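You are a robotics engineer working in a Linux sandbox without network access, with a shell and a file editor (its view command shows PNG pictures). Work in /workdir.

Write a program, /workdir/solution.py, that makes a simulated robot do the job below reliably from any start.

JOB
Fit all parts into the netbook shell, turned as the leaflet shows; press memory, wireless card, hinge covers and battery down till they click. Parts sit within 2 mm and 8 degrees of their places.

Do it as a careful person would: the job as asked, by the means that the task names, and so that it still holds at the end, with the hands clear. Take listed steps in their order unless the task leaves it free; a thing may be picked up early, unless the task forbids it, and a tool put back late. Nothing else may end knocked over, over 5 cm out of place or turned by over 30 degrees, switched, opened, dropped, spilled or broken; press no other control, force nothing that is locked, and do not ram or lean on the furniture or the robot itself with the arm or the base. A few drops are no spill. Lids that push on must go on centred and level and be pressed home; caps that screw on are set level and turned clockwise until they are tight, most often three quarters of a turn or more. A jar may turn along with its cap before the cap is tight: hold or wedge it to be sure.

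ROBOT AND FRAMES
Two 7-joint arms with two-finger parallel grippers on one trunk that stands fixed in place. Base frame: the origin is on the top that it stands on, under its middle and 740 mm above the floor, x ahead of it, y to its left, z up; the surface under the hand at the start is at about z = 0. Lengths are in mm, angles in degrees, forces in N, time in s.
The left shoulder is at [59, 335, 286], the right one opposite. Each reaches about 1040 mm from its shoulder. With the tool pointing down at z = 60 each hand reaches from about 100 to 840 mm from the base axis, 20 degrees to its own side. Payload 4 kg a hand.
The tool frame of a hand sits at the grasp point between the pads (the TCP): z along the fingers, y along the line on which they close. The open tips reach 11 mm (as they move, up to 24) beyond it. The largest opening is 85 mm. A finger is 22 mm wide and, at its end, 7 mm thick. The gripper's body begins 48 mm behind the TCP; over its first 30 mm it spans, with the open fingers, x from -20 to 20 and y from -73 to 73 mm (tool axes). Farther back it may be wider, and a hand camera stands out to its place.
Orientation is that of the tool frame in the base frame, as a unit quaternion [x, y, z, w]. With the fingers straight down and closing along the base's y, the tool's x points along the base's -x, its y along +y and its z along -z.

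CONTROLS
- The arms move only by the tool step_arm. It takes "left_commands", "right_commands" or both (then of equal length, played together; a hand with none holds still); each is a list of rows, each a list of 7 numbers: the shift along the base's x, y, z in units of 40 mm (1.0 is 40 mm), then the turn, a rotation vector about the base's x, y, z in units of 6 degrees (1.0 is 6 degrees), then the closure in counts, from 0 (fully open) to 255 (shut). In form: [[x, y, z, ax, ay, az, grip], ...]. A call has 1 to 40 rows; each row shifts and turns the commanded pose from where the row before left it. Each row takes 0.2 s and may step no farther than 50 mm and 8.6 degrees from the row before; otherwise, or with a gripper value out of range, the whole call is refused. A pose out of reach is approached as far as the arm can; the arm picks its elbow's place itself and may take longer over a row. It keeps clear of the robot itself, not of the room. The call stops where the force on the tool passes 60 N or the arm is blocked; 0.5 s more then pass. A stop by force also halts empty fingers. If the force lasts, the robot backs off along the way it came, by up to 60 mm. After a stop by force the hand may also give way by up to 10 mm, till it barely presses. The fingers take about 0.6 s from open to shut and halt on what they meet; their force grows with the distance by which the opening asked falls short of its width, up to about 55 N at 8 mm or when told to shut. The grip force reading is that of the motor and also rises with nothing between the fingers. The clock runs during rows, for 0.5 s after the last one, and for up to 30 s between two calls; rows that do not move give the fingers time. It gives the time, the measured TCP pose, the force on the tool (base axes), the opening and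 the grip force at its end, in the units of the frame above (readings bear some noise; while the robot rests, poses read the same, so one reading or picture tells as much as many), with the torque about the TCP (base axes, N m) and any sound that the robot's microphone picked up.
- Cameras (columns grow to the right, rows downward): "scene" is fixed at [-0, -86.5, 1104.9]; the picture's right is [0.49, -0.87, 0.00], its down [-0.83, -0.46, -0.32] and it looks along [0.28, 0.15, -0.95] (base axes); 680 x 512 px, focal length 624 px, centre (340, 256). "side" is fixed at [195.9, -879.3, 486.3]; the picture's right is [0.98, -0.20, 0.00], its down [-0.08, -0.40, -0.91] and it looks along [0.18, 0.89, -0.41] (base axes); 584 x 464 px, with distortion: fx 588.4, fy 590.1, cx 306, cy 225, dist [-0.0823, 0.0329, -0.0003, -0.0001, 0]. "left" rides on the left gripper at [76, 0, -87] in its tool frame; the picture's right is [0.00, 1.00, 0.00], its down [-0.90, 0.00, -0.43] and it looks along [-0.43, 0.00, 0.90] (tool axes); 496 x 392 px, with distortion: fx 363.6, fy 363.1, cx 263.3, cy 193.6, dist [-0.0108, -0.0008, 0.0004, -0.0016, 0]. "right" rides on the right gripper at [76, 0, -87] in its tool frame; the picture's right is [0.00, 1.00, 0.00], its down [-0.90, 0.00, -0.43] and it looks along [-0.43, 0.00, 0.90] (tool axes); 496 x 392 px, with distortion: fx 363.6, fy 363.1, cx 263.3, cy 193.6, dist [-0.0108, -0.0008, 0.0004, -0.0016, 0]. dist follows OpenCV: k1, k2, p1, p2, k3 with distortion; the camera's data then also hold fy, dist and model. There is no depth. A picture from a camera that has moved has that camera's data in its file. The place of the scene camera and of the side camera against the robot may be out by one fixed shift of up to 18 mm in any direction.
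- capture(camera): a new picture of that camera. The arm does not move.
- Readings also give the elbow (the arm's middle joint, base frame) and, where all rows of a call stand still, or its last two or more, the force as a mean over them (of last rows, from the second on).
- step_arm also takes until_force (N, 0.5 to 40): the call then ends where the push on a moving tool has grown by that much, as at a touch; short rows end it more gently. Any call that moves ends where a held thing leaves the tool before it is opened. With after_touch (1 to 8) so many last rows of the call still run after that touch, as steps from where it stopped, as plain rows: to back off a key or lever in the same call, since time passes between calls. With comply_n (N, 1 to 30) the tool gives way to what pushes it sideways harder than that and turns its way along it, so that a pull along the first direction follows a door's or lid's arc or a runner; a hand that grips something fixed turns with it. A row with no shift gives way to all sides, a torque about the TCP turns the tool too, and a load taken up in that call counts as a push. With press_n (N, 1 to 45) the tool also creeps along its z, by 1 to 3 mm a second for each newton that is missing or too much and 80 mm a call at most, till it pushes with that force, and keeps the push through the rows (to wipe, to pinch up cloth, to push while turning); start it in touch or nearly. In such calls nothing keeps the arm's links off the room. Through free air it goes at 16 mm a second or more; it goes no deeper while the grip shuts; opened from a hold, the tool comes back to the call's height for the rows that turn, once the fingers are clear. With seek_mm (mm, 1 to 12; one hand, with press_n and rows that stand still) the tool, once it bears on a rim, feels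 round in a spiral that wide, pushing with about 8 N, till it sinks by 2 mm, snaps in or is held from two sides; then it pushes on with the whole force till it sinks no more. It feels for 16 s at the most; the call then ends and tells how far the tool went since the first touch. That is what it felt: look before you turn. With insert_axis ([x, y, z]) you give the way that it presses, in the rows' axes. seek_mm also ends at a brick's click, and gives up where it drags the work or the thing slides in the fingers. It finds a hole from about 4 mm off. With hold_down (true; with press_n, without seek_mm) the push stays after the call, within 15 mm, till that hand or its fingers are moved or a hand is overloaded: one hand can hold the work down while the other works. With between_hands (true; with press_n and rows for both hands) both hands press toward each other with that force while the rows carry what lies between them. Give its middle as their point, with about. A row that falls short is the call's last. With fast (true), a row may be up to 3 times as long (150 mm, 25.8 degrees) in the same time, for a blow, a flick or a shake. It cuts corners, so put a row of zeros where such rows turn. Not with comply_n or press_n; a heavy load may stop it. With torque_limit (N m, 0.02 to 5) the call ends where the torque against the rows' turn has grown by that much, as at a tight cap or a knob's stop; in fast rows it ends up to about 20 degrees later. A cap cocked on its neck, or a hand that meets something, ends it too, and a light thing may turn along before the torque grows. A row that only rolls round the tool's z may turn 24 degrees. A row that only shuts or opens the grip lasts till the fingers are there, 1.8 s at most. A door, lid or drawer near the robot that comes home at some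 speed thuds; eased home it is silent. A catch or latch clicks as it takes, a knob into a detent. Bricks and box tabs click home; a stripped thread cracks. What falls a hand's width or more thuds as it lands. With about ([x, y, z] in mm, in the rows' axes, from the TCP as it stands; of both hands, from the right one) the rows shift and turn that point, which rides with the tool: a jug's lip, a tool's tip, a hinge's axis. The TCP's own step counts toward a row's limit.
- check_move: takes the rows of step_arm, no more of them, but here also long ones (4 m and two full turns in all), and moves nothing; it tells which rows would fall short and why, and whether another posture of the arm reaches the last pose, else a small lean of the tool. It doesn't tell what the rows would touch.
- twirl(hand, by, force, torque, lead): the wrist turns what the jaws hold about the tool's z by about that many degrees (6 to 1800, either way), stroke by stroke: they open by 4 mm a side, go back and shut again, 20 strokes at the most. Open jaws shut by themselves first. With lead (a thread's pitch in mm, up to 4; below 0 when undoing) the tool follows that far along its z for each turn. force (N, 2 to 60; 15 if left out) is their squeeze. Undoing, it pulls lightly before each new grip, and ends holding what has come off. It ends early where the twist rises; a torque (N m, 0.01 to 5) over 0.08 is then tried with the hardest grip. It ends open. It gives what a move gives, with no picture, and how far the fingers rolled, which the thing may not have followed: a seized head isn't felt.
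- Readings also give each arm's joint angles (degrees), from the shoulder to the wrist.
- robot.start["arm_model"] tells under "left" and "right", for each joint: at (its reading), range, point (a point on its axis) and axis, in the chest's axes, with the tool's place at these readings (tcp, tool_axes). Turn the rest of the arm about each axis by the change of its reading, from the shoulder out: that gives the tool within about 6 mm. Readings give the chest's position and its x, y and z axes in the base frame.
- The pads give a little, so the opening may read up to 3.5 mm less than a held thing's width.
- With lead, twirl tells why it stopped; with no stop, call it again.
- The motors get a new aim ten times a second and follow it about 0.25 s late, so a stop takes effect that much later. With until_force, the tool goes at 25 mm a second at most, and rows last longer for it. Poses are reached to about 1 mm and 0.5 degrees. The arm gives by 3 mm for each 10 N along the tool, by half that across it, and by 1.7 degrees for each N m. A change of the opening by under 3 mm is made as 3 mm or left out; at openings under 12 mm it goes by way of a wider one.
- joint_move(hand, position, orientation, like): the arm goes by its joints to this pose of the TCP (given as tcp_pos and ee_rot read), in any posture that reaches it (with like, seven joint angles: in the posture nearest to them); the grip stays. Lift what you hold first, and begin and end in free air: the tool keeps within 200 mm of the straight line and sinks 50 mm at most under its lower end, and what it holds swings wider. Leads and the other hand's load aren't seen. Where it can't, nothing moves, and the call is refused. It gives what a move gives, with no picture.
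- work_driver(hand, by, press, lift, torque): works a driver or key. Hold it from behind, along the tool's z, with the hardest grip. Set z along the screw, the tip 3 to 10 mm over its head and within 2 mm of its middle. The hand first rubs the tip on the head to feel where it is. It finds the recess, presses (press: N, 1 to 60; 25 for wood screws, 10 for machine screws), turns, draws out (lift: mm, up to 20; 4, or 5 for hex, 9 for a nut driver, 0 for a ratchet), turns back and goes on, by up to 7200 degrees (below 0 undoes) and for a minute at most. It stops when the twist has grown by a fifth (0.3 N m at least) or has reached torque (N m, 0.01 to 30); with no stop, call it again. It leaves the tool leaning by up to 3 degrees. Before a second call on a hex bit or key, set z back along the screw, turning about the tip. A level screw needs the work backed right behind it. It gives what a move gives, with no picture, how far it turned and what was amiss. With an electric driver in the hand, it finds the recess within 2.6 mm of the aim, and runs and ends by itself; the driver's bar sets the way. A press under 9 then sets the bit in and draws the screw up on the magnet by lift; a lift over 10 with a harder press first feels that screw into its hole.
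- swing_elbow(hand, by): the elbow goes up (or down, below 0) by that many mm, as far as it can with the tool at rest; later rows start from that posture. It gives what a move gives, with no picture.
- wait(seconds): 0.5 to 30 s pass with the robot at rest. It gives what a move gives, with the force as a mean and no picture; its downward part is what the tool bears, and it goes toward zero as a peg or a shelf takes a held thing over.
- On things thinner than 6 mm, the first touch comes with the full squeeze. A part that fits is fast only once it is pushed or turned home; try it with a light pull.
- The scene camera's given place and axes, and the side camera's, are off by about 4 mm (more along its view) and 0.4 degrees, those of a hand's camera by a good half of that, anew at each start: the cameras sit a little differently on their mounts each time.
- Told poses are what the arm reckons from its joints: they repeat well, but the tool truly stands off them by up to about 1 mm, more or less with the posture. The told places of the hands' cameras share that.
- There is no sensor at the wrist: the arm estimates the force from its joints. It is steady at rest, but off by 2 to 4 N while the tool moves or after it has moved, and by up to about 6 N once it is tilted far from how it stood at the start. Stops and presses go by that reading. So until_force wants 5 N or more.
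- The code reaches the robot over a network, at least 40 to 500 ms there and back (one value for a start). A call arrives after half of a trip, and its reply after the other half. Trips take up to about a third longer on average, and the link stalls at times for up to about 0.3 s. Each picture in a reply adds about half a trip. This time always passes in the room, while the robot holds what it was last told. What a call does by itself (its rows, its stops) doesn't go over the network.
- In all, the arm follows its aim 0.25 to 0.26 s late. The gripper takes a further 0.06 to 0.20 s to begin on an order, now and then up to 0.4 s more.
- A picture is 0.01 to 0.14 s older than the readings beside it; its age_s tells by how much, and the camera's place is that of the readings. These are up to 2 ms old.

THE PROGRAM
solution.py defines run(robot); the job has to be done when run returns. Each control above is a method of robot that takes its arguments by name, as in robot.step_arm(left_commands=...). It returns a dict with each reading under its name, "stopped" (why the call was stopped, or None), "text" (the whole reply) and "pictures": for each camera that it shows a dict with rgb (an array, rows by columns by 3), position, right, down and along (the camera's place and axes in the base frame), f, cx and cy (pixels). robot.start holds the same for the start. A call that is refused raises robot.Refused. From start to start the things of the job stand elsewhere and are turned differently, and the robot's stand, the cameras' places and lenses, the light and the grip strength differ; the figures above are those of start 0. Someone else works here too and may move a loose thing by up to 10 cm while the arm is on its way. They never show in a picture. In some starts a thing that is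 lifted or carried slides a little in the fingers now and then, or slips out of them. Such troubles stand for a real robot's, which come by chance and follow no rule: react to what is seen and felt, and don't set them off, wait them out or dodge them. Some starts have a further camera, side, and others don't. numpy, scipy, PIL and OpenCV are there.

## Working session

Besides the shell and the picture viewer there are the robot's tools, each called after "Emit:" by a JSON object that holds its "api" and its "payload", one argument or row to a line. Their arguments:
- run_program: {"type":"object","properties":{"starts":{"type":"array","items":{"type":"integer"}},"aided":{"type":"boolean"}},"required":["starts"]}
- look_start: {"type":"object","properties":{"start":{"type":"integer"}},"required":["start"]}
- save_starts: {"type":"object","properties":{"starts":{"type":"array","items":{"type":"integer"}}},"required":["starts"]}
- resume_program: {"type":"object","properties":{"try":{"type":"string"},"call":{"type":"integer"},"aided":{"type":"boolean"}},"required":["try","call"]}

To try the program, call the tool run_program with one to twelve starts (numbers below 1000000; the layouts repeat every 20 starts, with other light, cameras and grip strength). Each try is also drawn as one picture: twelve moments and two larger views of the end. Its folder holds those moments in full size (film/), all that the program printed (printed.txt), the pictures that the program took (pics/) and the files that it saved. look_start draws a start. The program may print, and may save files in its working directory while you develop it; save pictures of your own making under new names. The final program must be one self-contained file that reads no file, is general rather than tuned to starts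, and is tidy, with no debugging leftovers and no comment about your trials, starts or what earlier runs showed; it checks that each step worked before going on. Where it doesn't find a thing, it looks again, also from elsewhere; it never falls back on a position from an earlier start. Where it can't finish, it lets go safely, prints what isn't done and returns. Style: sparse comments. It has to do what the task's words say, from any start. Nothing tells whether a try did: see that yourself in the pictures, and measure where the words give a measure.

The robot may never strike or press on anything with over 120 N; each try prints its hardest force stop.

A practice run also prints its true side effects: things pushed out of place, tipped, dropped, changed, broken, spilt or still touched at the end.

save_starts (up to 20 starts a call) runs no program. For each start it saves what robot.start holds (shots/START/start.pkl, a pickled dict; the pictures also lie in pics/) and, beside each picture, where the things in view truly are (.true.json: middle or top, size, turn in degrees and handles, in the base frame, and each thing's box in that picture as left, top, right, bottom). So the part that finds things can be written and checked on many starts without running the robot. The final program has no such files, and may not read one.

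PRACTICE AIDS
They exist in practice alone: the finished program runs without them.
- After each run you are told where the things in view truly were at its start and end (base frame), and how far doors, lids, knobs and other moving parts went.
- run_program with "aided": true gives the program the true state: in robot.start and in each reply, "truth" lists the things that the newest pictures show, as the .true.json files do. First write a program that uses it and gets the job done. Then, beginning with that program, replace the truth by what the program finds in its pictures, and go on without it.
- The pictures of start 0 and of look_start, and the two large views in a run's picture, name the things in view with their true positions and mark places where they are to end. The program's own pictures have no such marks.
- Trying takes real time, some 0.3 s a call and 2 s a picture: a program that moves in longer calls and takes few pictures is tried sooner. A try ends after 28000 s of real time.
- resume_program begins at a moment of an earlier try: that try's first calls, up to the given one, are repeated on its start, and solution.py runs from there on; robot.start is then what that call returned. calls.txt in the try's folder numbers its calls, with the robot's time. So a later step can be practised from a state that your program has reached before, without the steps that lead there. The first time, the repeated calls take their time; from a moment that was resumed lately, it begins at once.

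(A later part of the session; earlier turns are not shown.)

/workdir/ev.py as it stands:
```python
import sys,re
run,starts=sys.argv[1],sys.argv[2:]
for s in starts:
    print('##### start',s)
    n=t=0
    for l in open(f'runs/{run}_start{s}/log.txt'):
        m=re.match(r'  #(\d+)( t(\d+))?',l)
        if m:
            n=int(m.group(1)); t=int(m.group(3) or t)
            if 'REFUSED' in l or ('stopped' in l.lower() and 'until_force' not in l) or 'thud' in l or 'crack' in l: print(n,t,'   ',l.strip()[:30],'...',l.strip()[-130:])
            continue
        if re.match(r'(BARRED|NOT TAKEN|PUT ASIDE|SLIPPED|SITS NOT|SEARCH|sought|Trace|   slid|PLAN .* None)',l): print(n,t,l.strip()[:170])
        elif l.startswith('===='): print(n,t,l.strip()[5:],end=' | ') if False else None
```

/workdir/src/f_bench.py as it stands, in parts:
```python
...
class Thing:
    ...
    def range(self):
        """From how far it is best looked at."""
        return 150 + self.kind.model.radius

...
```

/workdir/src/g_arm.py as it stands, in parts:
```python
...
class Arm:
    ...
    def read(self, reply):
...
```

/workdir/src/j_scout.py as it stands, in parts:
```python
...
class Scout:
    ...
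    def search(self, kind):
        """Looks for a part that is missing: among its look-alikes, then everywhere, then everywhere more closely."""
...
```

Emit:
{"api": "run_program", "payload": {
  "starts": [1,3,5,7,8,9,10,11,12,13,14,15]
}}

```text
start 1: the program ran to its end; ended at 1462 s after 950 calls; force stops 0; side effects: none; picture: runs/015_start1/film.png
truly, at the start (base frame, mm): green main board middle [396.0, 45.0, 20.0], turned -154.0 degrees; coin cell middle [199.0, -134.0, 18.0], turned -45.0 degrees; copper heat sink middle [478.0, -41.0, 14.0], turned -89.0 degrees; flat fan middle [275.0, -21.0, 14.0], turned 134.0 degrees; port board middle [749.0, -491.0, 14.0], turned -60.0 degrees; flash drive middle [736.0, -332.0, 13.0], turned -49.0 degrees; card reader middle [696.0, -366.0, 14.0], turned -18.0 degrees; charging inlet middle [840.0, -361.0, 8.0], turned 176.0 degrees; netbook speaker middle [234.0, -417.0, 8.0], turned -62.0 degrees; drive buffer middle [810.0, -450.0, 15.0], turned -160.0 degrees; lid hinge middle [624.0, -397.0, 17.0], turned 8.0 degrees; netbook speaker middle [328.0, -374.0, 8.0], turned 92.0 degrees; drive buffer middle [690.0, -416.0, 15.0], turned 77.0 degrees; lid hinge middle [639.0, -474.0, 17.0], turned -45.0 degrees; blue memory module middle [259.0, -109.0, 17.0], turned -45.0 degrees; wireless card middle [325.0, -170.0, 17.0], turned -39.0 degrees
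truly, at the end (base frame, mm): green main board middle [490.0, -214.0, 22.0], turned -45.0 degrees; coin cell middle [450.0, -208.0, 20.0], turned -22.0 degrees; copper heat sink middle [486.0, -186.0, 23.0], turned 135.0 degrees; flat fan middle [577.0, -276.0, 17.0], turned 45.0 degrees; port board middle [589.0, -334.0, 20.0], turned -45.0 degrees; flash drive middle [527.0, -330.0, 16.0], turned -45.0 degrees; card reader middle [446.0, -262.0, 17.0], turned -45.0 degrees; charging inlet middle [630.0, -314.0, 19.0], turned 135.0 degrees; netbook speaker middle [564.0, -376.0, 19.0], turned -45.0 degrees; drive buffer middle [552.0, -355.0, 18.0], turned -43.0 degrees; lid hinge middle [495.0, -121.0, 20.0], turned -45.0 degrees; netbook speaker middle [402.0, -215.0, 19.0], turned 135.0 degrees; drive buffer middle [501.0, -304.0, 18.0], turned 87.0 degrees; lid hinge middle [657.0, -282.0, 20.0], turned -44.0 degrees; blue memory module middle [490.0, -248.0, 20.0], turned -45.0 degrees; wireless card middle [538.0, -231.0, 20.0], turned -44.0 degrees
done

start 3: the program ran to its end; ended at 1404 s after 1017 calls; force stops 0; side effects: none; picture: runs/015_start3/film.png
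truly, at the start (base frame, mm): green main board middle [511.0, 309.0, 21.0], turned -72.0 degrees; coin cell middle [246.0, 315.0, 18.0], turned -90.0 degrees; copper heat sink middle [373.0, 212.0, 14.0], turned -95.0 degrees; flat fan middle [371.0, 305.0, 14.0], turned -86.0 degrees; port board middle [489.0, -352.0, 14.0], turned 114.0 degrees; flash drive middle [486.0, -205.0, 13.0], turned -94.0 degrees; card reader middle [426.0, -210.0, 14.0], turned -101.0 degrees; charging inlet middle [469.0, -301.0, 16.0], turned -2.0 degrees; netbook speaker middle [172.0, 162.0, 8.0], turned -86.0 degrees; drive buffer middle [351.0, -286.0, 15.0], turned -88.0 degrees; lid hinge middle [355.0, -223.0, 17.0], turned 78.0 degrees; netbook speaker middle [290.0, 370.0, 10.0], turned 111.0 degrees; drive buffer middle [540.0, -286.0, 7.0], turned 27.0 degrees; lid hinge middle [321.0, -339.0, 17.0], turned -145.0 degrees; blue memory module middle [306.0, 290.0, 17.0], turned -90.0 degrees; wireless card middle [309.0, 200.0, 17.0], turned -84.0 degrees
truly, at the end (base frame, mm): green main board middle [396.0, 52.0, 22.0], turned -90.0 degrees; coin cell middle [372.0, 84.0, 20.0], turned -110.0 degrees; copper heat sink middle [413.0, 74.0, 23.0], turned -90.0 degrees; flat fan middle [412.0, -53.0, 17.0], turned -90.0 degrees; port board middle [379.0, -103.0, 20.0], turned -90.0 degrees; flash drive middle [340.0, -56.0, 16.0], turned -90.0 degrees; card reader middle [332.0, 49.0, 17.0], turned -90.0 degrees; charging inlet middle [423.0, -118.0, 19.0], turned 90.0 degrees; netbook speaker middle [333.0, 113.0, 19.0], turned -90.0 degrees; drive buffer middle [339.0, -20.0, 18.0], turned -45.0 degrees; lid hinge middle [465.0, 113.0, 20.0], turned 90.0 degrees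; netbook speaker middle [332.0, -115.0, 19.0], turned 90.0 degrees; drive buffer middle [339.0, -92.0, 18.0], turned 23.0 degrees; lid hinge middle [465.0, -115.0, 20.0], turned -90.0 degrees; blue memory module middle [372.0, 28.0, 20.0], turned -90.0 degrees; wireless card middle [417.0, 6.0, 20.0], turned -90.0 degrees
done

start 5: the program ran to its end; ended at 1436 s after 992 calls; force stops 0; side effects: none; picture: runs/015_start5/film.png
truly, at the start (base frame, mm): green main board middle [501.0, 295.0, 22.0], turned 176.0 degrees; coin cell middle [246.0, 315.0, 18.0], turned -90.0 degrees; copper heat sink middle [373.0, 212.0, 14.0], turned -95.0 degrees; flat fan middle [371.0, 305.0, 14.0], turned -86.0 degrees; port board middle [487.0, -259.0, 18.0], turned 120.0 degrees; flash drive middle [486.0, -205.0, 13.0], turned -94.0 degrees; card reader middle [407.0, -170.0, 14.0], turned -88.0 degrees; charging inlet middle [373.0, -244.0, 16.0], turned 29.0 degrees; netbook speaker middle [199.0, 218.0, 11.0], turned 117.0 degrees; drive buffer middle [364.0, -303.0, 15.0], turned -48.0 degrees; lid hinge middle [349.0, -190.0, 17.0], turned -95.0 degrees; netbook speaker middle [133.0, 203.0, 8.0], turned 8.0 degrees; drive buffer middle [334.0, -326.0, 15.0], turned 9.0 degrees; lid hinge middle [421.0, -354.0, 16.0], turned 18.0 degrees; blue memory module middle [306.0, 290.0, 17.0], turned -90.0 degrees; wireless card middle [309.0, 200.0, 17.0], turned -84.0 degrees
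truly, at the end (base frame, mm): green main board middle [396.0, 52.0, 22.0], turned -90.0 degrees; coin cell middle [372.0, 84.0, 20.0], turned -109.0 degrees; copper heat sink middle [413.0, 74.0, 23.0], turned -90.0 degrees; flat fan middle [413.0, -53.0, 17.0], turned -90.0 degrees; port board middle [380.0, -103.0, 20.0], turned -90.0 degrees; flash drive middle [340.0, -56.0, 16.0], turned -90.0 degrees; card reader middle [332.0, 49.0, 17.0], turned -90.0 degrees; charging inlet middle [424.0, -118.0, 19.0], turned 90.0 degrees; netbook speaker middle [333.0, 113.0, 19.0], turned 90.0 degrees; drive buffer middle [340.0, -19.0, 18.0], turned -6.0 degrees; lid hinge middle [465.0, 113.0, 20.0], turned -90.0 degrees; netbook speaker middle [333.0, -115.0, 19.0], turned -90.0 degrees; drive buffer middle [340.0, -92.0, 18.0], turned -38.0 degrees; lid hinge middle [466.0, -115.0, 20.0], turned 90.0 degrees; blue memory module middle [372.0, 28.0, 20.0], turned -90.0 degrees; wireless card middle [418.0, 6.0, 20.0], turned -89.0 degrees
done

start 7: the program ran to its end; ended at 1560 s after 1144 calls; force stops 0; side effects: none; picture: runs/015_start7/film.png
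truly, at the start (base frame, mm): green main board middle [419.0, 155.0, 23.0], turned -90.0 degrees; coin cell middle [196.0, 215.0, 18.0], turned -90.0 degrees; copper heat sink middle [323.0, 112.0, 14.0], turned -95.0 degrees; flat fan middle [332.0, 225.0, 14.0], turned -76.0 degrees; port board middle [415.0, -426.0, 18.0], turned 33.0 degrees; flash drive middle [436.0, -305.0, 13.0], turned -94.0 degrees; card reader middle [471.0, -106.0, 14.0], turned -94.0 degrees; charging inlet middle [355.0, -399.0, 16.0], turned 178.0 degrees; netbook speaker middle [161.0, 48.0, 14.0], turned 135.0 degrees; drive buffer middle [366.0, -445.0, 15.0], turned 22.0 degrees; lid hinge middle [312.0, -319.0, 17.0], turned 7.0 degrees; netbook speaker middle [90.0, -63.0, 8.0], turned -108.0 degrees; drive buffer middle [263.0, -301.0, 15.0], turned 40.0 degrees; lid hinge middle [291.0, -413.0, 17.0], turned -149.0 degrees; blue memory module middle [256.0, 190.0, 17.0], turned -90.0 degrees; wireless card middle [259.0, 100.0, 17.0], turned -84.0 degrees
truly, at the end (base frame, mm): green main board middle [352.0, -45.0, 22.0], turned -88.0 degrees; coin cell middle [327.0, -14.0, 20.0], turned -112.0 degrees; copper heat sink middle [368.0, -22.0, 23.0], turned -88.0 degrees; flat fan middle [373.0, -149.0, 17.0], turned -87.0 degrees; port board middle [343.0, -201.0, 20.0], turned -88.0 degrees; flash drive middle [301.0, -156.0, 16.0], turned -87.0 degrees; card reader middle [288.0, -51.0, 17.0], turned -87.0 degrees; charging inlet middle [388.0, -214.0, 19.0], turned -87.0 degrees; netbook speaker middle [286.0, 13.0, 19.0], turned 93.0 degrees; drive buffer middle [303.0, -191.0, 18.0], turned 95.0 degrees; lid hinge middle [419.0, 20.0, 20.0], turned 93.0 degrees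; netbook speaker middle [297.0, -215.0, 19.0], turned 93.0 degrees; drive buffer middle [299.0, -119.0, 18.0], turned 48.0 degrees; lid hinge middle [430.0, -209.0, 20.0], turned -87.0 degrees; blue memory module middle [329.0, -70.0, 20.0], turned -88.0 degrees; wireless card middle [376.0, -90.0, 20.0], turned -88.0 degrees
['battery not clicked']

start 8: the program ran to its end; ended at 1680 s after 941 calls; force stops 0; side effects: none; picture: runs/015_start8/film.png
truly, at the start (base frame, mm): green main board middle [444.0, 332.0, 18.0], turned 142.0 degrees; coin cell middle [196.0, 315.0, 18.0], turned -90.0 degrees; copper heat sink middle [326.0, 192.0, 14.0], turned 76.0 degrees; flat fan middle [321.0, 305.0, 14.0], turned -86.0 degrees; port board middle [469.0, -229.0, 14.0], turned -180.0 degrees; flash drive middle [448.0, -173.0, 13.0], turned 89.0 degrees; card reader middle [385.0, -195.0, 14.0], turned 117.0 degrees; charging inlet middle [296.0, -304.0, 16.0], turned -80.0 degrees; netbook speaker middle [44.0, 115.0, 8.0], turned -114.0 degrees; drive buffer middle [475.0, -334.0, 15.0], turned 11.0 degrees; lid hinge middle [333.0, -199.0, 17.0], turned 7.0 degrees; netbook speaker middle [107.0, 124.0, 8.0], turned 87.0 degrees; drive buffer middle [298.0, -336.0, 15.0], turned 57.0 degrees; lid hinge middle [270.0, -164.0, 17.0], turned -176.0 degrees; blue memory module middle [256.0, 290.0, 17.0], turned -90.0 degrees; wireless card middle [259.0, 200.0, 17.0], turned -84.0 degrees
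truly, at the end (base frame, mm): green main board middle [345.0, 50.0, 22.0], turned -90.0 degrees; coin cell middle [321.0, 82.0, 20.0], turned -115.0 degrees; copper heat sink middle [362.0, 72.0, 23.0], turned 90.0 degrees; flat fan middle [362.0, -54.0, 17.0], turned -90.0 degrees; port board middle [330.0, -104.0, 20.0], turned -90.0 degrees; flash drive middle [289.0, -58.0, 16.0], turned -90.0 degrees; card reader middle [281.0, 47.0, 17.0], turned 90.0 degrees; charging inlet middle [373.0, -120.0, 19.0], turned -90.0 degrees; netbook speaker middle [282.0, -117.0, 19.0], turned -90.0 degrees; drive buffer middle [289.0, -93.0, 18.0], turned 65.0 degrees; lid hinge middle [415.0, -117.0, 20.0], turned 90.0 degrees; netbook speaker middle [282.0, 111.0, 19.0], turned 90.0 degrees; drive buffer middle [289.0, -22.0, 18.0], turned 67.0 degrees; lid hinge middle [415.0, 111.0, 20.0], turned -90.0 degrees; blue memory module middle [321.0, 26.0, 20.0], turned -90.0 degrees; wireless card middle [367.0, 4.0, 20.0], turned -90.0 degrees
done

start 9: the program ran to its end; ended at 1659 s after 1032 calls; force stops 0; side effects: none; picture: runs/015_start9/film.png
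truly, at the start (base frame, mm): green main board middle [478.0, 324.0, 19.0], turned -112.0 degrees; coin cell middle [246.0, 315.0, 18.0], turned -90.0 degrees; copper heat sink middle [373.0, 212.0, 14.0], turned -95.0 degrees; flat fan middle [371.0, 305.0, 14.0], turned -86.0 degrees; port board middle [530.0, -250.0, 13.0], turned 24.0 degrees; flash drive middle [486.0, -205.0, 13.0], turned -94.0 degrees; card reader middle [419.0, -204.0, 14.0], turned 112.0 degrees; charging inlet middle [500.0, -364.0, 8.0], turned 0.0 degrees; netbook speaker middle [201.0, 217.0, 11.0], turned 75.0 degrees; drive buffer middle [541.0, -343.0, 7.0], turned -32.0 degrees; lid hinge middle [349.0, -190.0, 17.0], turned -95.0 degrees; netbook speaker middle [94.0, 184.0, 8.0], turned 157.0 degrees; drive buffer middle [364.0, -331.0, 15.0], turned -37.0 degrees; lid hinge middle [322.0, -265.0, 17.0], turned -85.0 degrees; blue memory module middle [306.0, 290.0, 17.0], turned -90.0 degrees; wireless card middle [309.0, 200.0, 17.0], turned -84.0 degrees
truly, at the end (base frame, mm): green main board middle [402.0, 54.0, 22.0], turned -90.0 degrees; coin cell middle [377.0, 86.0, 20.0], turned -116.0 degrees; copper heat sink middle [419.0, 75.0, 23.0], turned -90.0 degrees; flat fan middle [419.0, -51.0, 17.0], turned -89.0 degrees; port board middle [387.0, -101.0, 20.0], turned -89.0 degrees; flash drive middle [347.0, -55.0, 16.0], turned -90.0 degrees; card reader middle [337.0, 50.0, 17.0], turned 90.0 degrees; charging inlet middle [431.0, -116.0, 19.0], turned 90.0 degrees; netbook speaker middle [338.0, 114.0, 19.0], turned 90.0 degrees; drive buffer middle [346.0, -91.0, 18.0], turned 22.0 degrees; lid hinge middle [471.0, 115.0, 20.0], turned -90.0 degrees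; netbook speaker middle [340.0, -114.0, 19.0], turned 90.0 degrees; drive buffer middle [346.0, -19.0, 18.0], turned 11.0 degrees; lid hinge middle [472.0, -113.0, 20.0], turned -89.0 degrees; blue memory module middle [378.0, 29.0, 20.0], turned -90.0 degrees; wireless card middle [424.0, 8.0, 20.0], turned -91.0 degrees
done

start 10: the program ran to its end; ended at 1277 s after 911 calls; force stops 0; side effects: none; picture: runs/015_start10/film.png
truly, at the start (base frame, mm): green main board middle [486.0, 259.0, 21.0], turned 10.0 degrees; coin cell middle [246.0, 265.0, 18.0], turned -90.0 degrees; copper heat sink middle [444.0, 125.0, 14.0], turned 3.0 degrees; flat fan middle [360.0, 238.0, 14.0], turned 96.0 degrees; port board middle [415.0, -304.0, 14.0], turned -168.0 degrees; flash drive middle [486.0, -255.0, 13.0], turned -94.0 degrees; card reader middle [419.0, -242.0, 14.0], turned -83.0 degrees; charging inlet middle [501.0, -398.0, 16.0], turned 37.0 degrees; netbook speaker middle [180.0, 125.0, 8.0], turned 102.0 degrees; drive buffer middle [363.0, -331.0, 15.0], turned 45.0 degrees; lid hinge middle [349.0, -240.0, 17.0], turned -95.0 degrees; netbook speaker middle [194.0, 179.0, 8.0], turned -66.0 degrees; drive buffer middle [334.0, -350.0, 15.0], turned 50.0 degrees; lid hinge middle [428.0, -415.0, 14.0], turned 48.0 degrees; blue memory module middle [306.0, 240.0, 17.0], turned -90.0 degrees; wireless card middle [309.0, 150.0, 17.0], turned -84.0 degrees
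truly, at the end (base frame, mm): green main board middle [395.0, 2.0, 22.0], turned -90.0 degrees; coin cell middle [371.0, 34.0, 20.0], turned -112.0 degrees; copper heat sink middle [412.0, 24.0, 23.0], turned 90.0 degrees; flat fan middle [413.0, -102.0, 17.0], turned 90.0 degrees; port board middle [379.0, -153.0, 20.0], turned -90.0 degrees; flash drive middle [340.0, -106.0, 16.0], turned -90.0 degrees; card reader middle [331.0, -1.0, 17.0], turned -90.0 degrees; charging inlet middle [424.0, -167.0, 19.0], turned 90.0 degrees; netbook speaker middle [332.0, 63.0, 19.0], turned 90.0 degrees; drive buffer middle [339.0, -69.0, 18.0], turned 90.0 degrees; lid hinge middle [465.0, 64.0, 20.0], turned -90.0 degrees; netbook speaker middle [332.0, -165.0, 19.0], turned -90.0 degrees; drive buffer middle [339.0, -141.0, 18.0], turned 9.0 degrees; lid hinge middle [465.0, -164.0, 20.0], turned 89.0 degrees; blue memory module middle [371.0, -22.0, 20.0], turned -90.0 degrees; wireless card middle [417.0, -44.0, 20.0], turned -90.0 degrees
done

start 11: the program ran to its end; ended at 2489 s after 1724 calls; force stops 0; side effects: none; picture: runs/015_start11/film.png
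truly, at the start (base frame, mm): green main board middle [472.0, 266.0, 20.0], turned 81.0 degrees; coin cell middle [246.0, 265.0, 18.0], turned -90.0 degrees; copper heat sink middle [373.0, 162.0, 14.0], turned -95.0 degrees; flat fan middle [371.0, 255.0, 14.0], turned -86.0 degrees; port board middle [507.0, -415.0, 11.0], turned 92.0 degrees; flash drive middle [508.0, -251.0, 13.0], turned 6.0 degrees; card reader middle [401.0, -250.0, 14.0], turned -58.0 degrees; charging inlet middle [484.0, -313.0, 16.0], turned -70.0 degrees; netbook speaker middle [241.0, 122.0, 16.0], turned -2.0 degrees; drive buffer middle [394.0, -337.0, 15.0], turned -9.0 degrees; lid hinge middle [349.0, -240.0, 17.0], turned -95.0 degrees; netbook speaker middle [226.0, 72.0, 16.0], turned 60.0 degrees; drive buffer middle [391.0, -290.0, 15.0], turned 91.0 degrees; lid hinge middle [327.0, -357.0, 17.0], turned 153.0 degrees; blue memory module middle [306.0, 240.0, 17.0], turned -90.0 degrees; wireless card middle [309.0, 150.0, 17.0], turned -84.0 degrees
truly, at the end (base frame, mm): green main board middle [396.0, 2.0, 22.0], turned -90.0 degrees; coin cell middle [237.0, 266.0, 17.0], turned -87.0 degrees; copper heat sink middle [413.0, 25.0, 23.0], turned -90.0 degrees; flat fan middle [414.0, -103.0, 17.0], turned -90.0 degrees; port board middle [381.0, -153.0, 20.0], turned -90.0 degrees; flash drive middle [341.0, -106.0, 16.0], turned -90.0 degrees; card reader middle [332.0, -1.0, 17.0], turned -90.0 degrees; charging inlet middle [424.0, -168.0, 19.0], turned -90.0 degrees; netbook speaker middle [334.0, -165.0, 19.0], turned -90.0 degrees; drive buffer middle [340.0, -142.0, 18.0], turned 22.0 degrees; lid hinge middle [466.0, 64.0, 20.0], turned -90.0 degrees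; netbook speaker middle [333.0, 63.0, 19.0], turned 90.0 degrees; drive buffer middle [340.0, -70.0, 18.0], turned 117.0 degrees; lid hinge middle [466.0, -164.0, 20.0], turned -90.0 degrees; blue memory module middle [372.0, -22.0, 20.0], turned -90.0 degrees; wireless card middle [418.0, -44.0, 20.0], turned -89.0 degrees
['coin cell not fitted']

start 12: the program ran to its end; ended at 2127 s after 1259 calls; force stops 0; side effects: none; picture: runs/015_start12/film.png
truly, at the start (base frame, mm): green main board middle [435.0, 273.0, 20.0], turned -3.0 degrees; coin cell middle [196.0, 315.0, 18.0], turned -90.0 degrees; copper heat sink middle [323.0, 212.0, 14.0], turned -95.0 degrees; flat fan middle [321.0, 305.0, 14.0], turned -86.0 degrees; port board middle [475.0, -350.0, 15.0], turned -94.0 degrees; flash drive middle [436.0, -205.0, 13.0], turned -94.0 degrees; card reader middle [357.0, -170.0, 14.0], turned 5.0 degrees; charging inlet middle [385.0, -373.0, 9.0], turned 66.0 degrees; netbook speaker middle [68.0, 52.0, 8.0], turned -152.0 degrees; lid hinge middle [306.0, -171.0, 17.0], turned -165.0 degrees; netbook speaker middle [135.0, 80.0, 8.0], turned 50.0 degrees; drive buffer middle [491.0, -297.0, 7.0], turned 9.0 degrees; lid hinge middle [286.0, -313.0, 17.0], turned 76.0 degrees; blue memory module middle [256.0, 290.0, 17.0], turned -90.0 degrees; wireless card middle [259.0, 200.0, 17.0], turned -84.0 degrees; hinge cover middle [98.0, -77.0, 9.0], turned 156.0 degrees
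truly, at the end (base frame, mm): green main board middle [346.0, 52.0, 22.0], turned -90.0 degrees; coin cell middle [322.0, 84.0, 20.0], turned -112.0 degrees; copper heat sink middle [363.0, 74.0, 23.0], turned -90.0 degrees; flat fan middle [363.0, -53.0, 17.0], turned -90.0 degrees; port board middle [330.0, -103.0, 20.0], turned -90.0 degrees; flash drive middle [290.0, -56.0, 16.0], turned -90.0 degrees; card reader middle [282.0, 49.0, 17.0], turned 89.0 degrees; charging inlet middle [373.0, -118.0, 19.0], turned -90.0 degrees; netbook speaker middle [283.0, -115.0, 19.0], turned 90.0 degrees; drive buffer middle [289.0, -20.0, 18.0], turned 58.0 degrees; lid hinge middle [416.0, 112.0, 20.0], turned -90.0 degrees; netbook speaker middle [283.0, 113.0, 19.0], turned 90.0 degrees; drive buffer middle [289.0, -92.0, 18.0], turned 84.0 degrees; lid hinge middle [415.0, -115.0, 20.0], turned 90.0 degrees; blue memory module middle [322.0, 28.0, 20.0], turned -90.0 degrees; wireless card middle [368.0, 6.0, 20.0], turned -90.0 degrees
done

start 13: the program ran to its end; ended at 2568 s after 1641 calls; force stops 0; side effects: none; picture: runs/015_start13/film.png
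truly, at the start (base frame, mm): green main board middle [469.0, 255.0, 23.0], turned -90.0 degrees; coin cell middle [246.0, 315.0, 18.0], turned -90.0 degrees; copper heat sink middle [373.0, 212.0, 14.0], turned -95.0 degrees; flat fan middle [371.0, 305.0, 14.0], turned -86.0 degrees; port board middle [546.0, -279.0, 11.0], turned 123.0 degrees; flash drive middle [486.0, -205.0, 13.0], turned -94.0 degrees; card reader middle [419.0, -192.0, 14.0], turned -83.0 degrees; charging inlet middle [333.0, -311.0, 16.0], turned 134.0 degrees; netbook speaker middle [181.0, 333.0, 8.0], turned -156.0 degrees; drive buffer middle [415.0, -349.0, 15.0], turned 127.0 degrees; lid hinge middle [370.0, -221.0, 17.0], turned 86.0 degrees; netbook speaker middle [245.0, 132.0, 16.0], turned 136.0 degrees; drive buffer middle [532.0, -361.0, 7.0], turned -16.0 degrees; lid hinge middle [412.0, -307.0, 17.0], turned -45.0 degrees; blue memory module middle [306.0, 290.0, 17.0], turned -90.0 degrees; wireless card middle [309.0, 200.0, 17.0], turned -84.0 degrees
truly, at the end (base frame, mm): green main board middle [394.0, 53.0, 22.0], turned -89.0 degrees; coin cell middle [369.0, 84.0, 20.0], turned -115.0 degrees; copper heat sink middle [411.0, 75.0, 23.0], turned -89.0 degrees; flat fan middle [412.0, -52.0, 17.0], turned -89.0 degrees; port board middle [612.0, -342.0, 6.0], turned 83.0 degrees; flash drive middle [339.0, -56.0, 16.0], turned -89.0 degrees; card reader middle [330.0, 49.0, 17.0], turned -89.0 degrees; charging inlet middle [424.0, -117.0, 19.0], turned -89.0 degrees; netbook speaker middle [333.0, -115.0, 19.0], turned -89.0 degrees; drive buffer middle [339.0, -92.0, 18.0], turned -59.0 degrees; lid hinge middle [466.0, -113.0, 20.0], turned 91.0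 degrees; netbook speaker middle [330.0, 113.0, 19.0], turned 91.0 degrees; drive buffer middle [338.0, -20.0, 18.0], turned 53.0 degrees; lid hinge middle [462.0, 115.0, 20.0], turned 91.0 degrees; blue memory module middle [370.0, 28.0, 20.0], turned -89.0 degrees; wireless card middle [416.0, 7.0, 20.0], turned -89.0 degrees
['port board not fitted']

start 14: the program ran to its end; ended at 1743 s after 1103 calls; force stops 0; side effects: none; picture: runs/015_start14/film.png
truly, at the start (base frame, mm): green main board middle [515.0, 276.0, 19.0], turned -54.0 degrees; coin cell middle [246.0, 265.0, 18.0], turned -90.0 degrees; copper heat sink middle [366.0, 143.0, 14.0], turned 0.0 degrees; flat fan middle [371.0, 255.0, 14.0], turned -86.0 degrees; port board middle [523.0, -335.0, 14.0], turned 175.0 degrees; flash drive middle [480.0, -242.0, 13.0], turned 115.0 degrees; card reader middle [419.0, -242.0, 14.0], turned -83.0 degrees; charging inlet middle [385.0, -360.0, 16.0], turned 36.0 degrees; netbook speaker middle [173.0, 115.0, 8.0], turned -167.0 degrees; drive buffer middle [395.0, -408.0, 7.0], turned -115.0 degrees; lid hinge middle [343.0, -263.0, 17.0], turned -159.0 degrees; netbook speaker middle [130.0, -8.0, 8.0], turned 23.0 degrees; drive buffer middle [515.0, -399.0, 15.0], turned 142.0 degrees; lid hinge middle [331.0, -366.0, 17.0], turned 143.0 degrees; blue memory module middle [306.0, 240.0, 17.0], turned -90.0 degrees; wireless card middle [309.0, 150.0, 17.0], turned -84.0 degrees
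truly, at the end (base frame, mm): green main board middle [397.0, 8.0, 22.0], turned -90.0 degrees; coin cell middle [373.0, 40.0, 20.0], turned -107.0 degrees; copper heat sink middle [414.0, 31.0, 23.0], turned 90.0 degrees; flat fan middle [415.0, -97.0, 17.0], turned -90.0 degrees; port board middle [382.0, -147.0, 20.0], turned -90.0 degrees; flash drive middle [342.0, -101.0, 16.0], turned -90.0 degrees; card reader middle [333.0, 4.0, 17.0], turned -90.0 degrees; charging inlet middle [426.0, -162.0, 19.0], turned 90.0 degrees; netbook speaker middle [334.0, 68.0, 19.0], turned 90.0 degrees; drive buffer middle [341.0, -64.0, 18.0], turned -67.0 degrees; lid hinge middle [467.0, 69.0, 20.0], turned -90.0 degrees; netbook speaker middle [335.0, -159.0, 19.0], turned 90.0 degrees; drive buffer middle [342.0, -136.0, 18.0], turned -158.0 degrees; lid hinge middle [468.0, -158.0, 20.0], turned -90.0 degrees; blue memory module middle [373.0, -16.0, 20.0], turned -90.0 degrees; wireless card middle [419.0, -38.0, 20.0], turned -90.0 degrees
done

start 15: the program ran to its end; ended at 2003 s after 1073 calls; force stops 0; side effects: none; picture: runs/015_start15/film.png
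truly, at the start (base frame, mm): green main board middle [517.0, 79.0, 19.0], turned 76.0 degrees; coin cell middle [246.0, 65.0, 18.0], turned -90.0 degrees; copper heat sink middle [373.0, -38.0, 14.0], turned -95.0 degrees; flat fan middle [371.0, 55.0, 14.0], turned -86.0 degrees; port board middle [441.0, -528.0, 14.0], turned -164.0 degrees; flash drive middle [486.0, -455.0, 13.0], turned -94.0 degrees; card reader middle [419.0, -415.0, 14.0], turned -26.0 degrees; charging inlet middle [313.0, -555.0, 16.0], turned -78.0 degrees; netbook speaker middle [152.0, 59.0, 8.0], turned -7.0 degrees; drive buffer middle [410.0, -585.0, 15.0], turned -133.0 degrees; lid hinge middle [349.0, -440.0, 17.0], turned -95.0 degrees; netbook speaker middle [154.0, -316.0, 8.0], turned 17.0 degrees; drive buffer middle [344.0, -563.0, 15.0], turned 99.0 degrees; lid hinge middle [314.0, -500.0, 17.0], turned -152.0 degrees; blue memory module middle [306.0, 40.0, 17.0], turned -90.0 degrees; wireless card middle [309.0, -50.0, 17.0], turned -84.0 degrees
truly, at the end (base frame, mm): green main board middle [396.0, -197.0, 22.0], turned -90.0 degrees; coin cell middle [372.0, -165.0, 20.0], turned -93.0 degrees; copper heat sink middle [413.0, -175.0, 23.0], turned -90.0 degrees; flat fan middle [412.0, -302.0, 17.0], turned -90.0 degrees; port board middle [380.0, -351.0, 20.0], turned -90.0 degrees; flash drive middle [340.0, -305.0, 16.0], turned -90.0 degrees; card reader middle [331.0, -200.0, 17.0], turned 90.0 degrees; charging inlet middle [424.0, -367.0, 19.0], turned -90.0 degrees; netbook speaker middle [333.0, -364.0, 19.0], turned -90.0 degrees; drive buffer middle [339.0, -341.0, 18.0], turned -112.0 degrees; lid hinge middle [465.0, -136.0, 20.0], turned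 -90.0 degrees; netbook speaker middle [333.0, -136.0, 19.0], turned -90.0 degrees; drive buffer middle [339.0, -269.0, 18.0], turned 156.0 degrees; lid hinge middle [465.0, -364.0, 20.0], turned -90.0 degrees; blue memory module middle [372.0, -221.0, 20.0], turned -90.0 degrees; wireless card middle [418.0, -243.0, 20.0], turned -90.0 degrees
done
```

```bash
cd /workdir && sed -i "s/if 'REFUSED' in l or .*/if 'REFUSED' in l or 'passed its limit' in l or 'blocked' in l or 'thud' in l or 'crack' in l: print(n,t,'   ',l.strip()[:30],'...',l.strip()[-130:])/; s/print(n,t,l.strip()\[:170\])/print(n,t,kind,'|',l.strip()[:110])/; s/^    n=t=0/    n=t=0;kind=''/; s/^        elif l.startswith('===='):.*/        elif l.startswith('===='): kind=l.strip()[5:]/" ev.py && python ev.py 015 1 3 5 7 8 9 10 12 14 15
```

```text
##### start 1
413 666 FILL main board | BARRED
413 666 FILL main board | BARRED
636 1006 FILL heat sink | NOT TAKEN
##### start 3
##### start 5
322 478 FILL drive buffer | NOT TAKEN
425 619 FILL main board | slid s0.49 n500 [ 0.49  0.2  -3.19 -0.31 -5.82 -0.34]
##### start 7
374 560 FILL drive buffer | NOT TAKEN
858 1202 FILL battery | sought 2.2717916391293826 [1.04 2.89 2.27] [ 3.1 -0.9  5.6]
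867 1211 FILL battery | slid s0.69 n222 [-0.26  0.05 -2.02  0.   -1.21 -0.1 ]
876 1237 FILL battery | sought -0.0604573509185542 [ 3.8  -1.66 -0.06] [-1.   0.7  5.7]
1070 1462 PRESS battery | SITS NOT hinge s0.64 n188 [-0.16 -0.62 -0.37  1.83  3.96 -0.42]
##### start 8
340 626 FILL drive buffer | NOT TAKEN
##### start 9
441 714 FILL main board | sought 1.7131257331625207 [-1.5   2.71  1.71] [-0.9  1.8  2.7]
456 739 FILL main board | sought 1.99224034559915 [-2.03  3.31  1.99] [ 0.1 -0.1  1.6]
457 740 FILL main board | PUT ASIDE
508 835 FILL main board | sought 2.4489524594779013 [2.89 0.75 2.45] [-4.1  4.5  8.5]
517 864 FILL main board | sought 1.7560387816647633 [2.81 2.11 1.76] [-3.7  7.1  8.4]
518 866 FILL main board | PUT ASIDE
##### start 10
##### start 12
432 719 FILL drive buffer | NOT TAKEN
461 778 FILL drive buffer | NOT TAKEN
498 861 FILL drive buffer | NOT TAKEN
535 945 FILL drive buffer | NOT TAKEN
574 1030 FILL drive buffer | NOT TAKEN
986 1716 FILL hinge | slid s0.59 n112 [-1.81  0.02  0.11 -0.03  5.51 -0.11]
##### start 14
179 315 FILL card reader | SLIPPED
259 432 FILL flash drive | SLIPPED
326 525 FILL port board | slid s0.64 n162 [-0.27 -0.54  2.41 -0.85  0.32  0.97]
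342 563 FILL port board | sought 1.3763369778940984 [1.87 3.59 1.38] [-3.1  5.4  6.9]
514 842 FILL main board | sought 1.7495879672755663 [-1.24 -2.41  1.75] [2.6 4.3 6. ]
522 870 FILL main board | sought 3.6496871977708736 [ 2.62 -1.86  3.65] [-0.6  2.1  7.4]
523 871 FILL main board | PUT ASIDE
581 963 FILL main board | sought -0.25647684407317684 [-3.31  1.72 -0.26] [ 0.   0.9 -1.7]
##### start 15
102 251 FILL speaker | NOT TAKEN
386 766 FILL drive buffer | NOT TAKEN
406 801 FILL drive buffer | NOT TAKEN
428 838 FILL drive buffer | NOT TAKEN
```

```bash
cd /workdir && python ev.py 015 11 13 | awk '{k=$3 $4 $5 $6 $7 $8; if (k==p) c++; else {if (c) print "   (+" c ")"; c=0; print}; p=k}'
```

```text
##### start 11
264 424 FILL port board | slid s0.75 n155 [ 0.4  -2.11 -0.26  0.58 -0.09 -0.11]
383 580 FILL drive buffer | NOT TAKEN
   (+1)
502 760 FILL coin cell | NOT TAKEN
539 816 FILL coin cell | SEARCH coin cell
   (+1)
1259 1837 PRESS battery | SITS NOT hinge s0.50 n258 [-1.24 -0.42  0.56  2.88  1.32 -0.61]
1266 1846 FILL coin cell | SEARCH coin cell
   (+3)
##### start 13
147 247 FILL speaker | slid s0.89 n124 [-0.44  0.03 -3.21  0.01 -1.27 -0.01]
260 376 FILL port board | NOT TAKEN
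299 440 FILL port board | BARRED
   (+2)
340 522 FILL port board | NOT TAKEN
360 558 FILL port board | BARRED
381 599 FILL port board | NOT TAKEN
401 635 FILL port board | BARRED
   (+3)
605 1054 FILL port board | NOT TAKEN
757 1298 FILL drive buffer | SLIPPED
1439 2213 FILL port board | PLAN port board None
   (+17)
1626 2543 FILL port board | SITS NOT hinge s0.65 n178 [-1.25 -0.11 -0.4   0.05 -0.34  0.7 ]
```

```bash
cd /workdir && cat > nt.py <<'EOF'
import sys,re,glob
run=sys.argv[1]
for s in sys.argv[2:]:
    L=open(f'runs/{run}_start{s}/log.txt').read().split('\n')
    for k,l in enumerate(L):
        if l.startswith('NOT TAKEN'):
            j=max(i for i in range(k) if L[i].startswith('PLAN'))
            print('start',s,re.sub(r'np.float64|array','',L[j])[:110])
            for x in L[j+1:k]:
                if x.startswith(('touch','at grasp')): print('    ',x[:90])
                elif 'pregrasp' in x: print('    ',x.strip())
            xs=[x for x in L[j+1:k] if re.search(r'step . 1 g',x)]
            if xs: print('    ',' / '.join(re.sub(r'.*(g\d+) .* F (.*) q .*',r'\1 \2',x) for x in xs[:2]))
EOF
python nt.py 015 1 5 7 8 11 15; grep -h -A3 "at grasp" runs/015_start*/log.txt | grep "g229" | awk '{print $14,$15,$16}' | tr '\n' ';'
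```

```text
start 1 PLAN heat sink ('right', 96, (1.4), 34, 4.0, 0.0, 'seat', ([-2.  ,  0.  , 25.34]), 0, 0)
     #630 pic 156 right pregrasp
     touch up heat sink s0.56 n710 [-0.04 -0.02 -0.02  0.   -0.01 -0.05]
     touch up heat sink s0.56 n169 [-0.46 -0.02 -0.85  0.01  0.02 -0.18]
     at grasp [ 0.09 -0.38 -4.37  0.08 -0.11 -0.12]
     g130 [-0.9, -3.1, 6.8] w 42.0 0.9 / g130 [-0.9, -3.1, 6.8] w 42.0 1.4
start 5 PLAN drive buffer ('right', 704, (3.2), 11, 4.0, 0.0, 'seat', ([-1.04, -3.86, 28.4 ]), 0, 0)
     #314 pic 76 right pregrasp
     touch up drive buffer s0.80 n217 [-0.09  0.03  0.09  0.01 -0.   -0.17]
     touch up drive buffer s0.88 n54 [-0.12  0.09 -0.06  0.   -0.    0.04]
     at grasp [-0.31  0.59 -0.24 -0.2   0.18  0.14]
     g229 [0.6, 0.9, 3.7] w 9.6 5.1 / g229 [0.6, 0.9, 3.7] w 9.6 3.6
start 7 PLAN drive buffer ('right', 127, (7.2), 11, 4.0, (2.3), 'seat', ([ 0.92, -3.43, 34.59]), 11, 11)
     #367 pic 88 right pregrasp
     touch up drive buffer s0.66 n251 [-0.04 -0.    0.03  0.01  0.02 -0.83]
     touch up drive buffer s0.77 n65 [-0.13  0.33 -0.39  0.01  0.01  0.03]
     at grasp [ 0.63 -0.31 -0.16 -0.1   0.29 -0.07]
     g229 [1.0, 0.4, 1.1] w 9.6 3.3 / g229 [1.1, 0.4, 0.9] w 9.6 3.7
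start 8 PLAN drive buffer ('left', 608, (4.2), 11, 4.0, 0.0, 'seat', ([-2.83, -2.83, 28.4 ]), 0, 0)
     #332 pic 84 left pregrasp
     touch up drive buffer s0.62 n179 [ 0.23 -0.15  0.41 -0.01 -0.01  0.07]
     touch up drive buffer s0.81 n56 [-0.01 -0.11 -0.11 -0.    0.01  0.1 ]
     at grasp [-0.07 -0.1  -0.06  0.01  0.01 -0.35]
     g229 [-1.6, -0.1, 1.3] w 9.1 3.2 / g229 [-1.5, -0.1, 1.3] w 9.1 3.7
start 11 PLAN drive buffer ('right', 544, (4.5), 11, 4.0, (2.0), 'seat', ([ 0. ,  0. , 32.8]), 0, 0)
     #376 pic 95 right pregrasp
     touch up drive buffer s0.73 n227 [-0.11  0.07 -0.14 -0.01  0.02 -0.59]
     touch up drive buffer s0.85 n56 [-0.02 -0.02 -0.22  0.    0.01  0.21]
     at grasp [-0.01  0.03  0.15  0.04  0.19 -0.32]
     g229 [1.0, 1.3, -0.2] w 8.9 4.3 / g229 [0.9, 1.4, -0.2] w 8.9 3.8
start 11 PLAN drive buffer ('right', 160, (4.5), 11, 4.0, (2.0), 'seat', ([ 0. ,  0. , 32.8]), 0, 0)
     #396 pic 99 right pregrasp
     touch up drive buffer s0.80 n222 [-0.07 -0.11  0.05  0.02  0.01 -0.15]
     touch up drive buffer s0.84 n56 [-0.05  0.   -0.14  0.01  0.    0.06]
     at grasp [ 0.31  0.66 -0.28 -0.11 -0.01 -0.16]
     g229 [-0.5, 1.8, 1.1] w 9.6 3.9 / g229 [-0.7, 1.4, 0.9] w 9.6 3.6
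start 11 PLAN coin cell ('right', 480, (3.6), 24, 4.0, (1.6), 'seat', ([ 0.  ,  0.  , 24.43]), 9, 0)
     #493 pic 120 right pregrasp
     touch up coin cell s0.62 n192 [ 0.11 -0.06 -0.23 -0.02 -0.04 -0.21]
     touch up coin cell s0.71 n48 [ 0.27  0.   -0.08 -0.01 -0.01 -0.07]
     at grasp [ 0.36 -0.23  0.42  0.16 -0.13  0.08]
     g208 [-1.8, 0.9, 2.0] w 15.8 1.2 / g208 [-2.0, 0.6, 1.9] w 15.8 1.2
start 15 PLAN speaker ('left', 126, (8.0), 28, 4.0, 0.0, 'seat', ([ 6.45,  0.  , 33.21]), 23, 23)
     #102 pic 26 left pregrasp
     touch up speaker s0.46 n630 [-0.   -0.    0.01  0.03  0.05 -0.02]
     touch up speaker s0.03 n156 [-0.05 -0.12  0.06  0.    0.    0.06]
start 15 PLAN drive buffer ('right', 735, (4.2), 11, 4.0, 0.0, 'seat', ([-2.62, -9.78, 26.63]), 11, 11)
     #376 pic 93 right pregrasp
     touch up drive buffer s0.74 n209 [ 0.08 -0.05 -0.15 -0.01 -0.02  0.72]
     touch up drive buffer s0.86 n65 [ 0.11  0.1  -0.28  0.   -0.02 -0.01]
     at grasp [ 0.52  0.57 -0.5  -0.32 -0.07 -0.27]
     g229 [0.3, 2.3, 0.7] w 9.3 3.6 / g229 [0.3, 2.3, 0.7] w 9.3 3.7
start 15 PLAN drive buffer ('right', 511, (4.2), 11, 4.0, 0.0, 'seat', ([ 9.78,  2.62, 26.63]), 11, 11)
     #399 pic 97 right pregrasp
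     touch up drive buffer s0.81 n233 [ 0.03  0.   -0.03  0.    0.01  0.55]
     touch up drive buffer s0.86 n64 [-0.24 -0.04 -0.29  0.    0.01  0.08]
     at grasp [ 0.85 -0.07  0.12 -0.32  0.11  0.13]
     g229 [0.4, 3.0, 2.7] w 9.3 3.3 / g229 [0.6, 3.0, 2.7] w 9.3 3.8
start 15 PLAN drive buffer ('right', 383, (4.2), 11, 4.0, 0.0, 'seat', ([ 9.78, -2.62, 26.63]), 11, 11)
     #419 pic 101 right pregrasp
     touch up drive buffer s0.72 n220 [ 0.01  0.15  0.02  0.01 -0.    0.59]
     touch up drive buffer s0.84 n65 [-0.32  0.19 -0.27  0.01  0.01 -0.04]
     at grasp [-0.06 -0.34  0.46  0.14 -0.07 -0.04]
     g229 [-1.6, 2.3, 0.9] w 9.3 4.2 / g229 [-1.6, 2.3, 0.9] w 9.3 3.6
w 7.9 14.0;w 7.9 13.8;w 7.9 14.1;w 9.1 4.8;w 9.1 5.1;w 9.1 4.7;w 8.0 15.6;w 8.0 16.7;w 8.0 15.2;w 9.1 3.8;w 9.1 4.5;w 9.1 4.8;w 7.6 17.7;w 7.6 16.8;w 7.6 16.8;w 8.9 4.3;w 8.9 3.8;w 9.6 3.9;w 9.6 3.6;w 8.9 4.1;w 8.9 4.4;w 8.9 4.8;w 9.6 2.1;w 9.6 2.3;w 9.6 2.6;w 9.6 3.0;w 8.9 2.7;w 8.9 3.3;w 9.2 3.5;w 9.2 3.6;w 9.2 2.1;w 9.2 1.1;w 8.9 4.1;w 8.9 4.6;w 8.9 3.7;w 7.9 14.9;w 7.9 15.0;w 7.9 14.8;w 9.2 4.2;w 9.2 4.0;w 9.2 3.6;w 7.9 13.0;w 7.9 13.3;w 7.9 13.7;w 8.1 16.6;w 8.1 16.5;w 8.1 16.3;w 9.2 2.4;w 9.2 2.2;w 7.0 25.5;w 7.8 24.8;w 7.8 24.7;w 9.2 6.4;w 9.2 6.4;w 9.2 6.6;w 8.1 15.6;w 8.1 16.0;w 9.2 0.0;w 8.9 5.0;w 8.9 4.6;w 8.9 4.5;w 9.2 5.3;w 9.2 5.4;w 9.2 5.7;w 9.2 6.1;w 9.2 4.9;w 9.2 5.4;w 9.4 5.4;w 9.4 5.4;w 9.4 5.3;w 7.9 14.1;w 7.9 14.0;w 7.9 14.3;w 9.3 3.6;w 9.3 3.7;w 9.3 3.3;w 9.3 3.8;w 9.3 4.2;w 9.3 3.6;w 8.0 14.2;w 8.0 13.7;w 8.0 13.2;w 7.7 14.3;w 7.7 14.8;w 7.7 14.9;w 9.2 5.9;w 9.2 6.0;w 9.2 5.6;w 7.2 19.1;w 7.2 18.5;w 7.2 18.7;w 9.6 5.1;w 9.6 3.6;w 7.9 11.8;w 7.9 11.3;w 7.9 11.7;w 7.9 11.9;w 7.9 12.2;w 7.9 12.1;w 9.1 5.0;w 9.1 5.0;w 9.1 5.1;w 9.6 3.3;w 9.6 3.7;w 9.1 5.2;w 9.1 5.2;w 9.1 4.5;w 9.1 3.2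;w 9.1 3.7;w 7.6 18.2;w 7.6 19.0;w 7.6 18.5;w 8.0 14.6;w 8.0 15.1;w 8.0 15.0;w 9.5 4.6;w 9.5 5.1;w 9.5 5.0;w 7.5 19.9;w 7.5 19.7;w 7.5 20.0;
```

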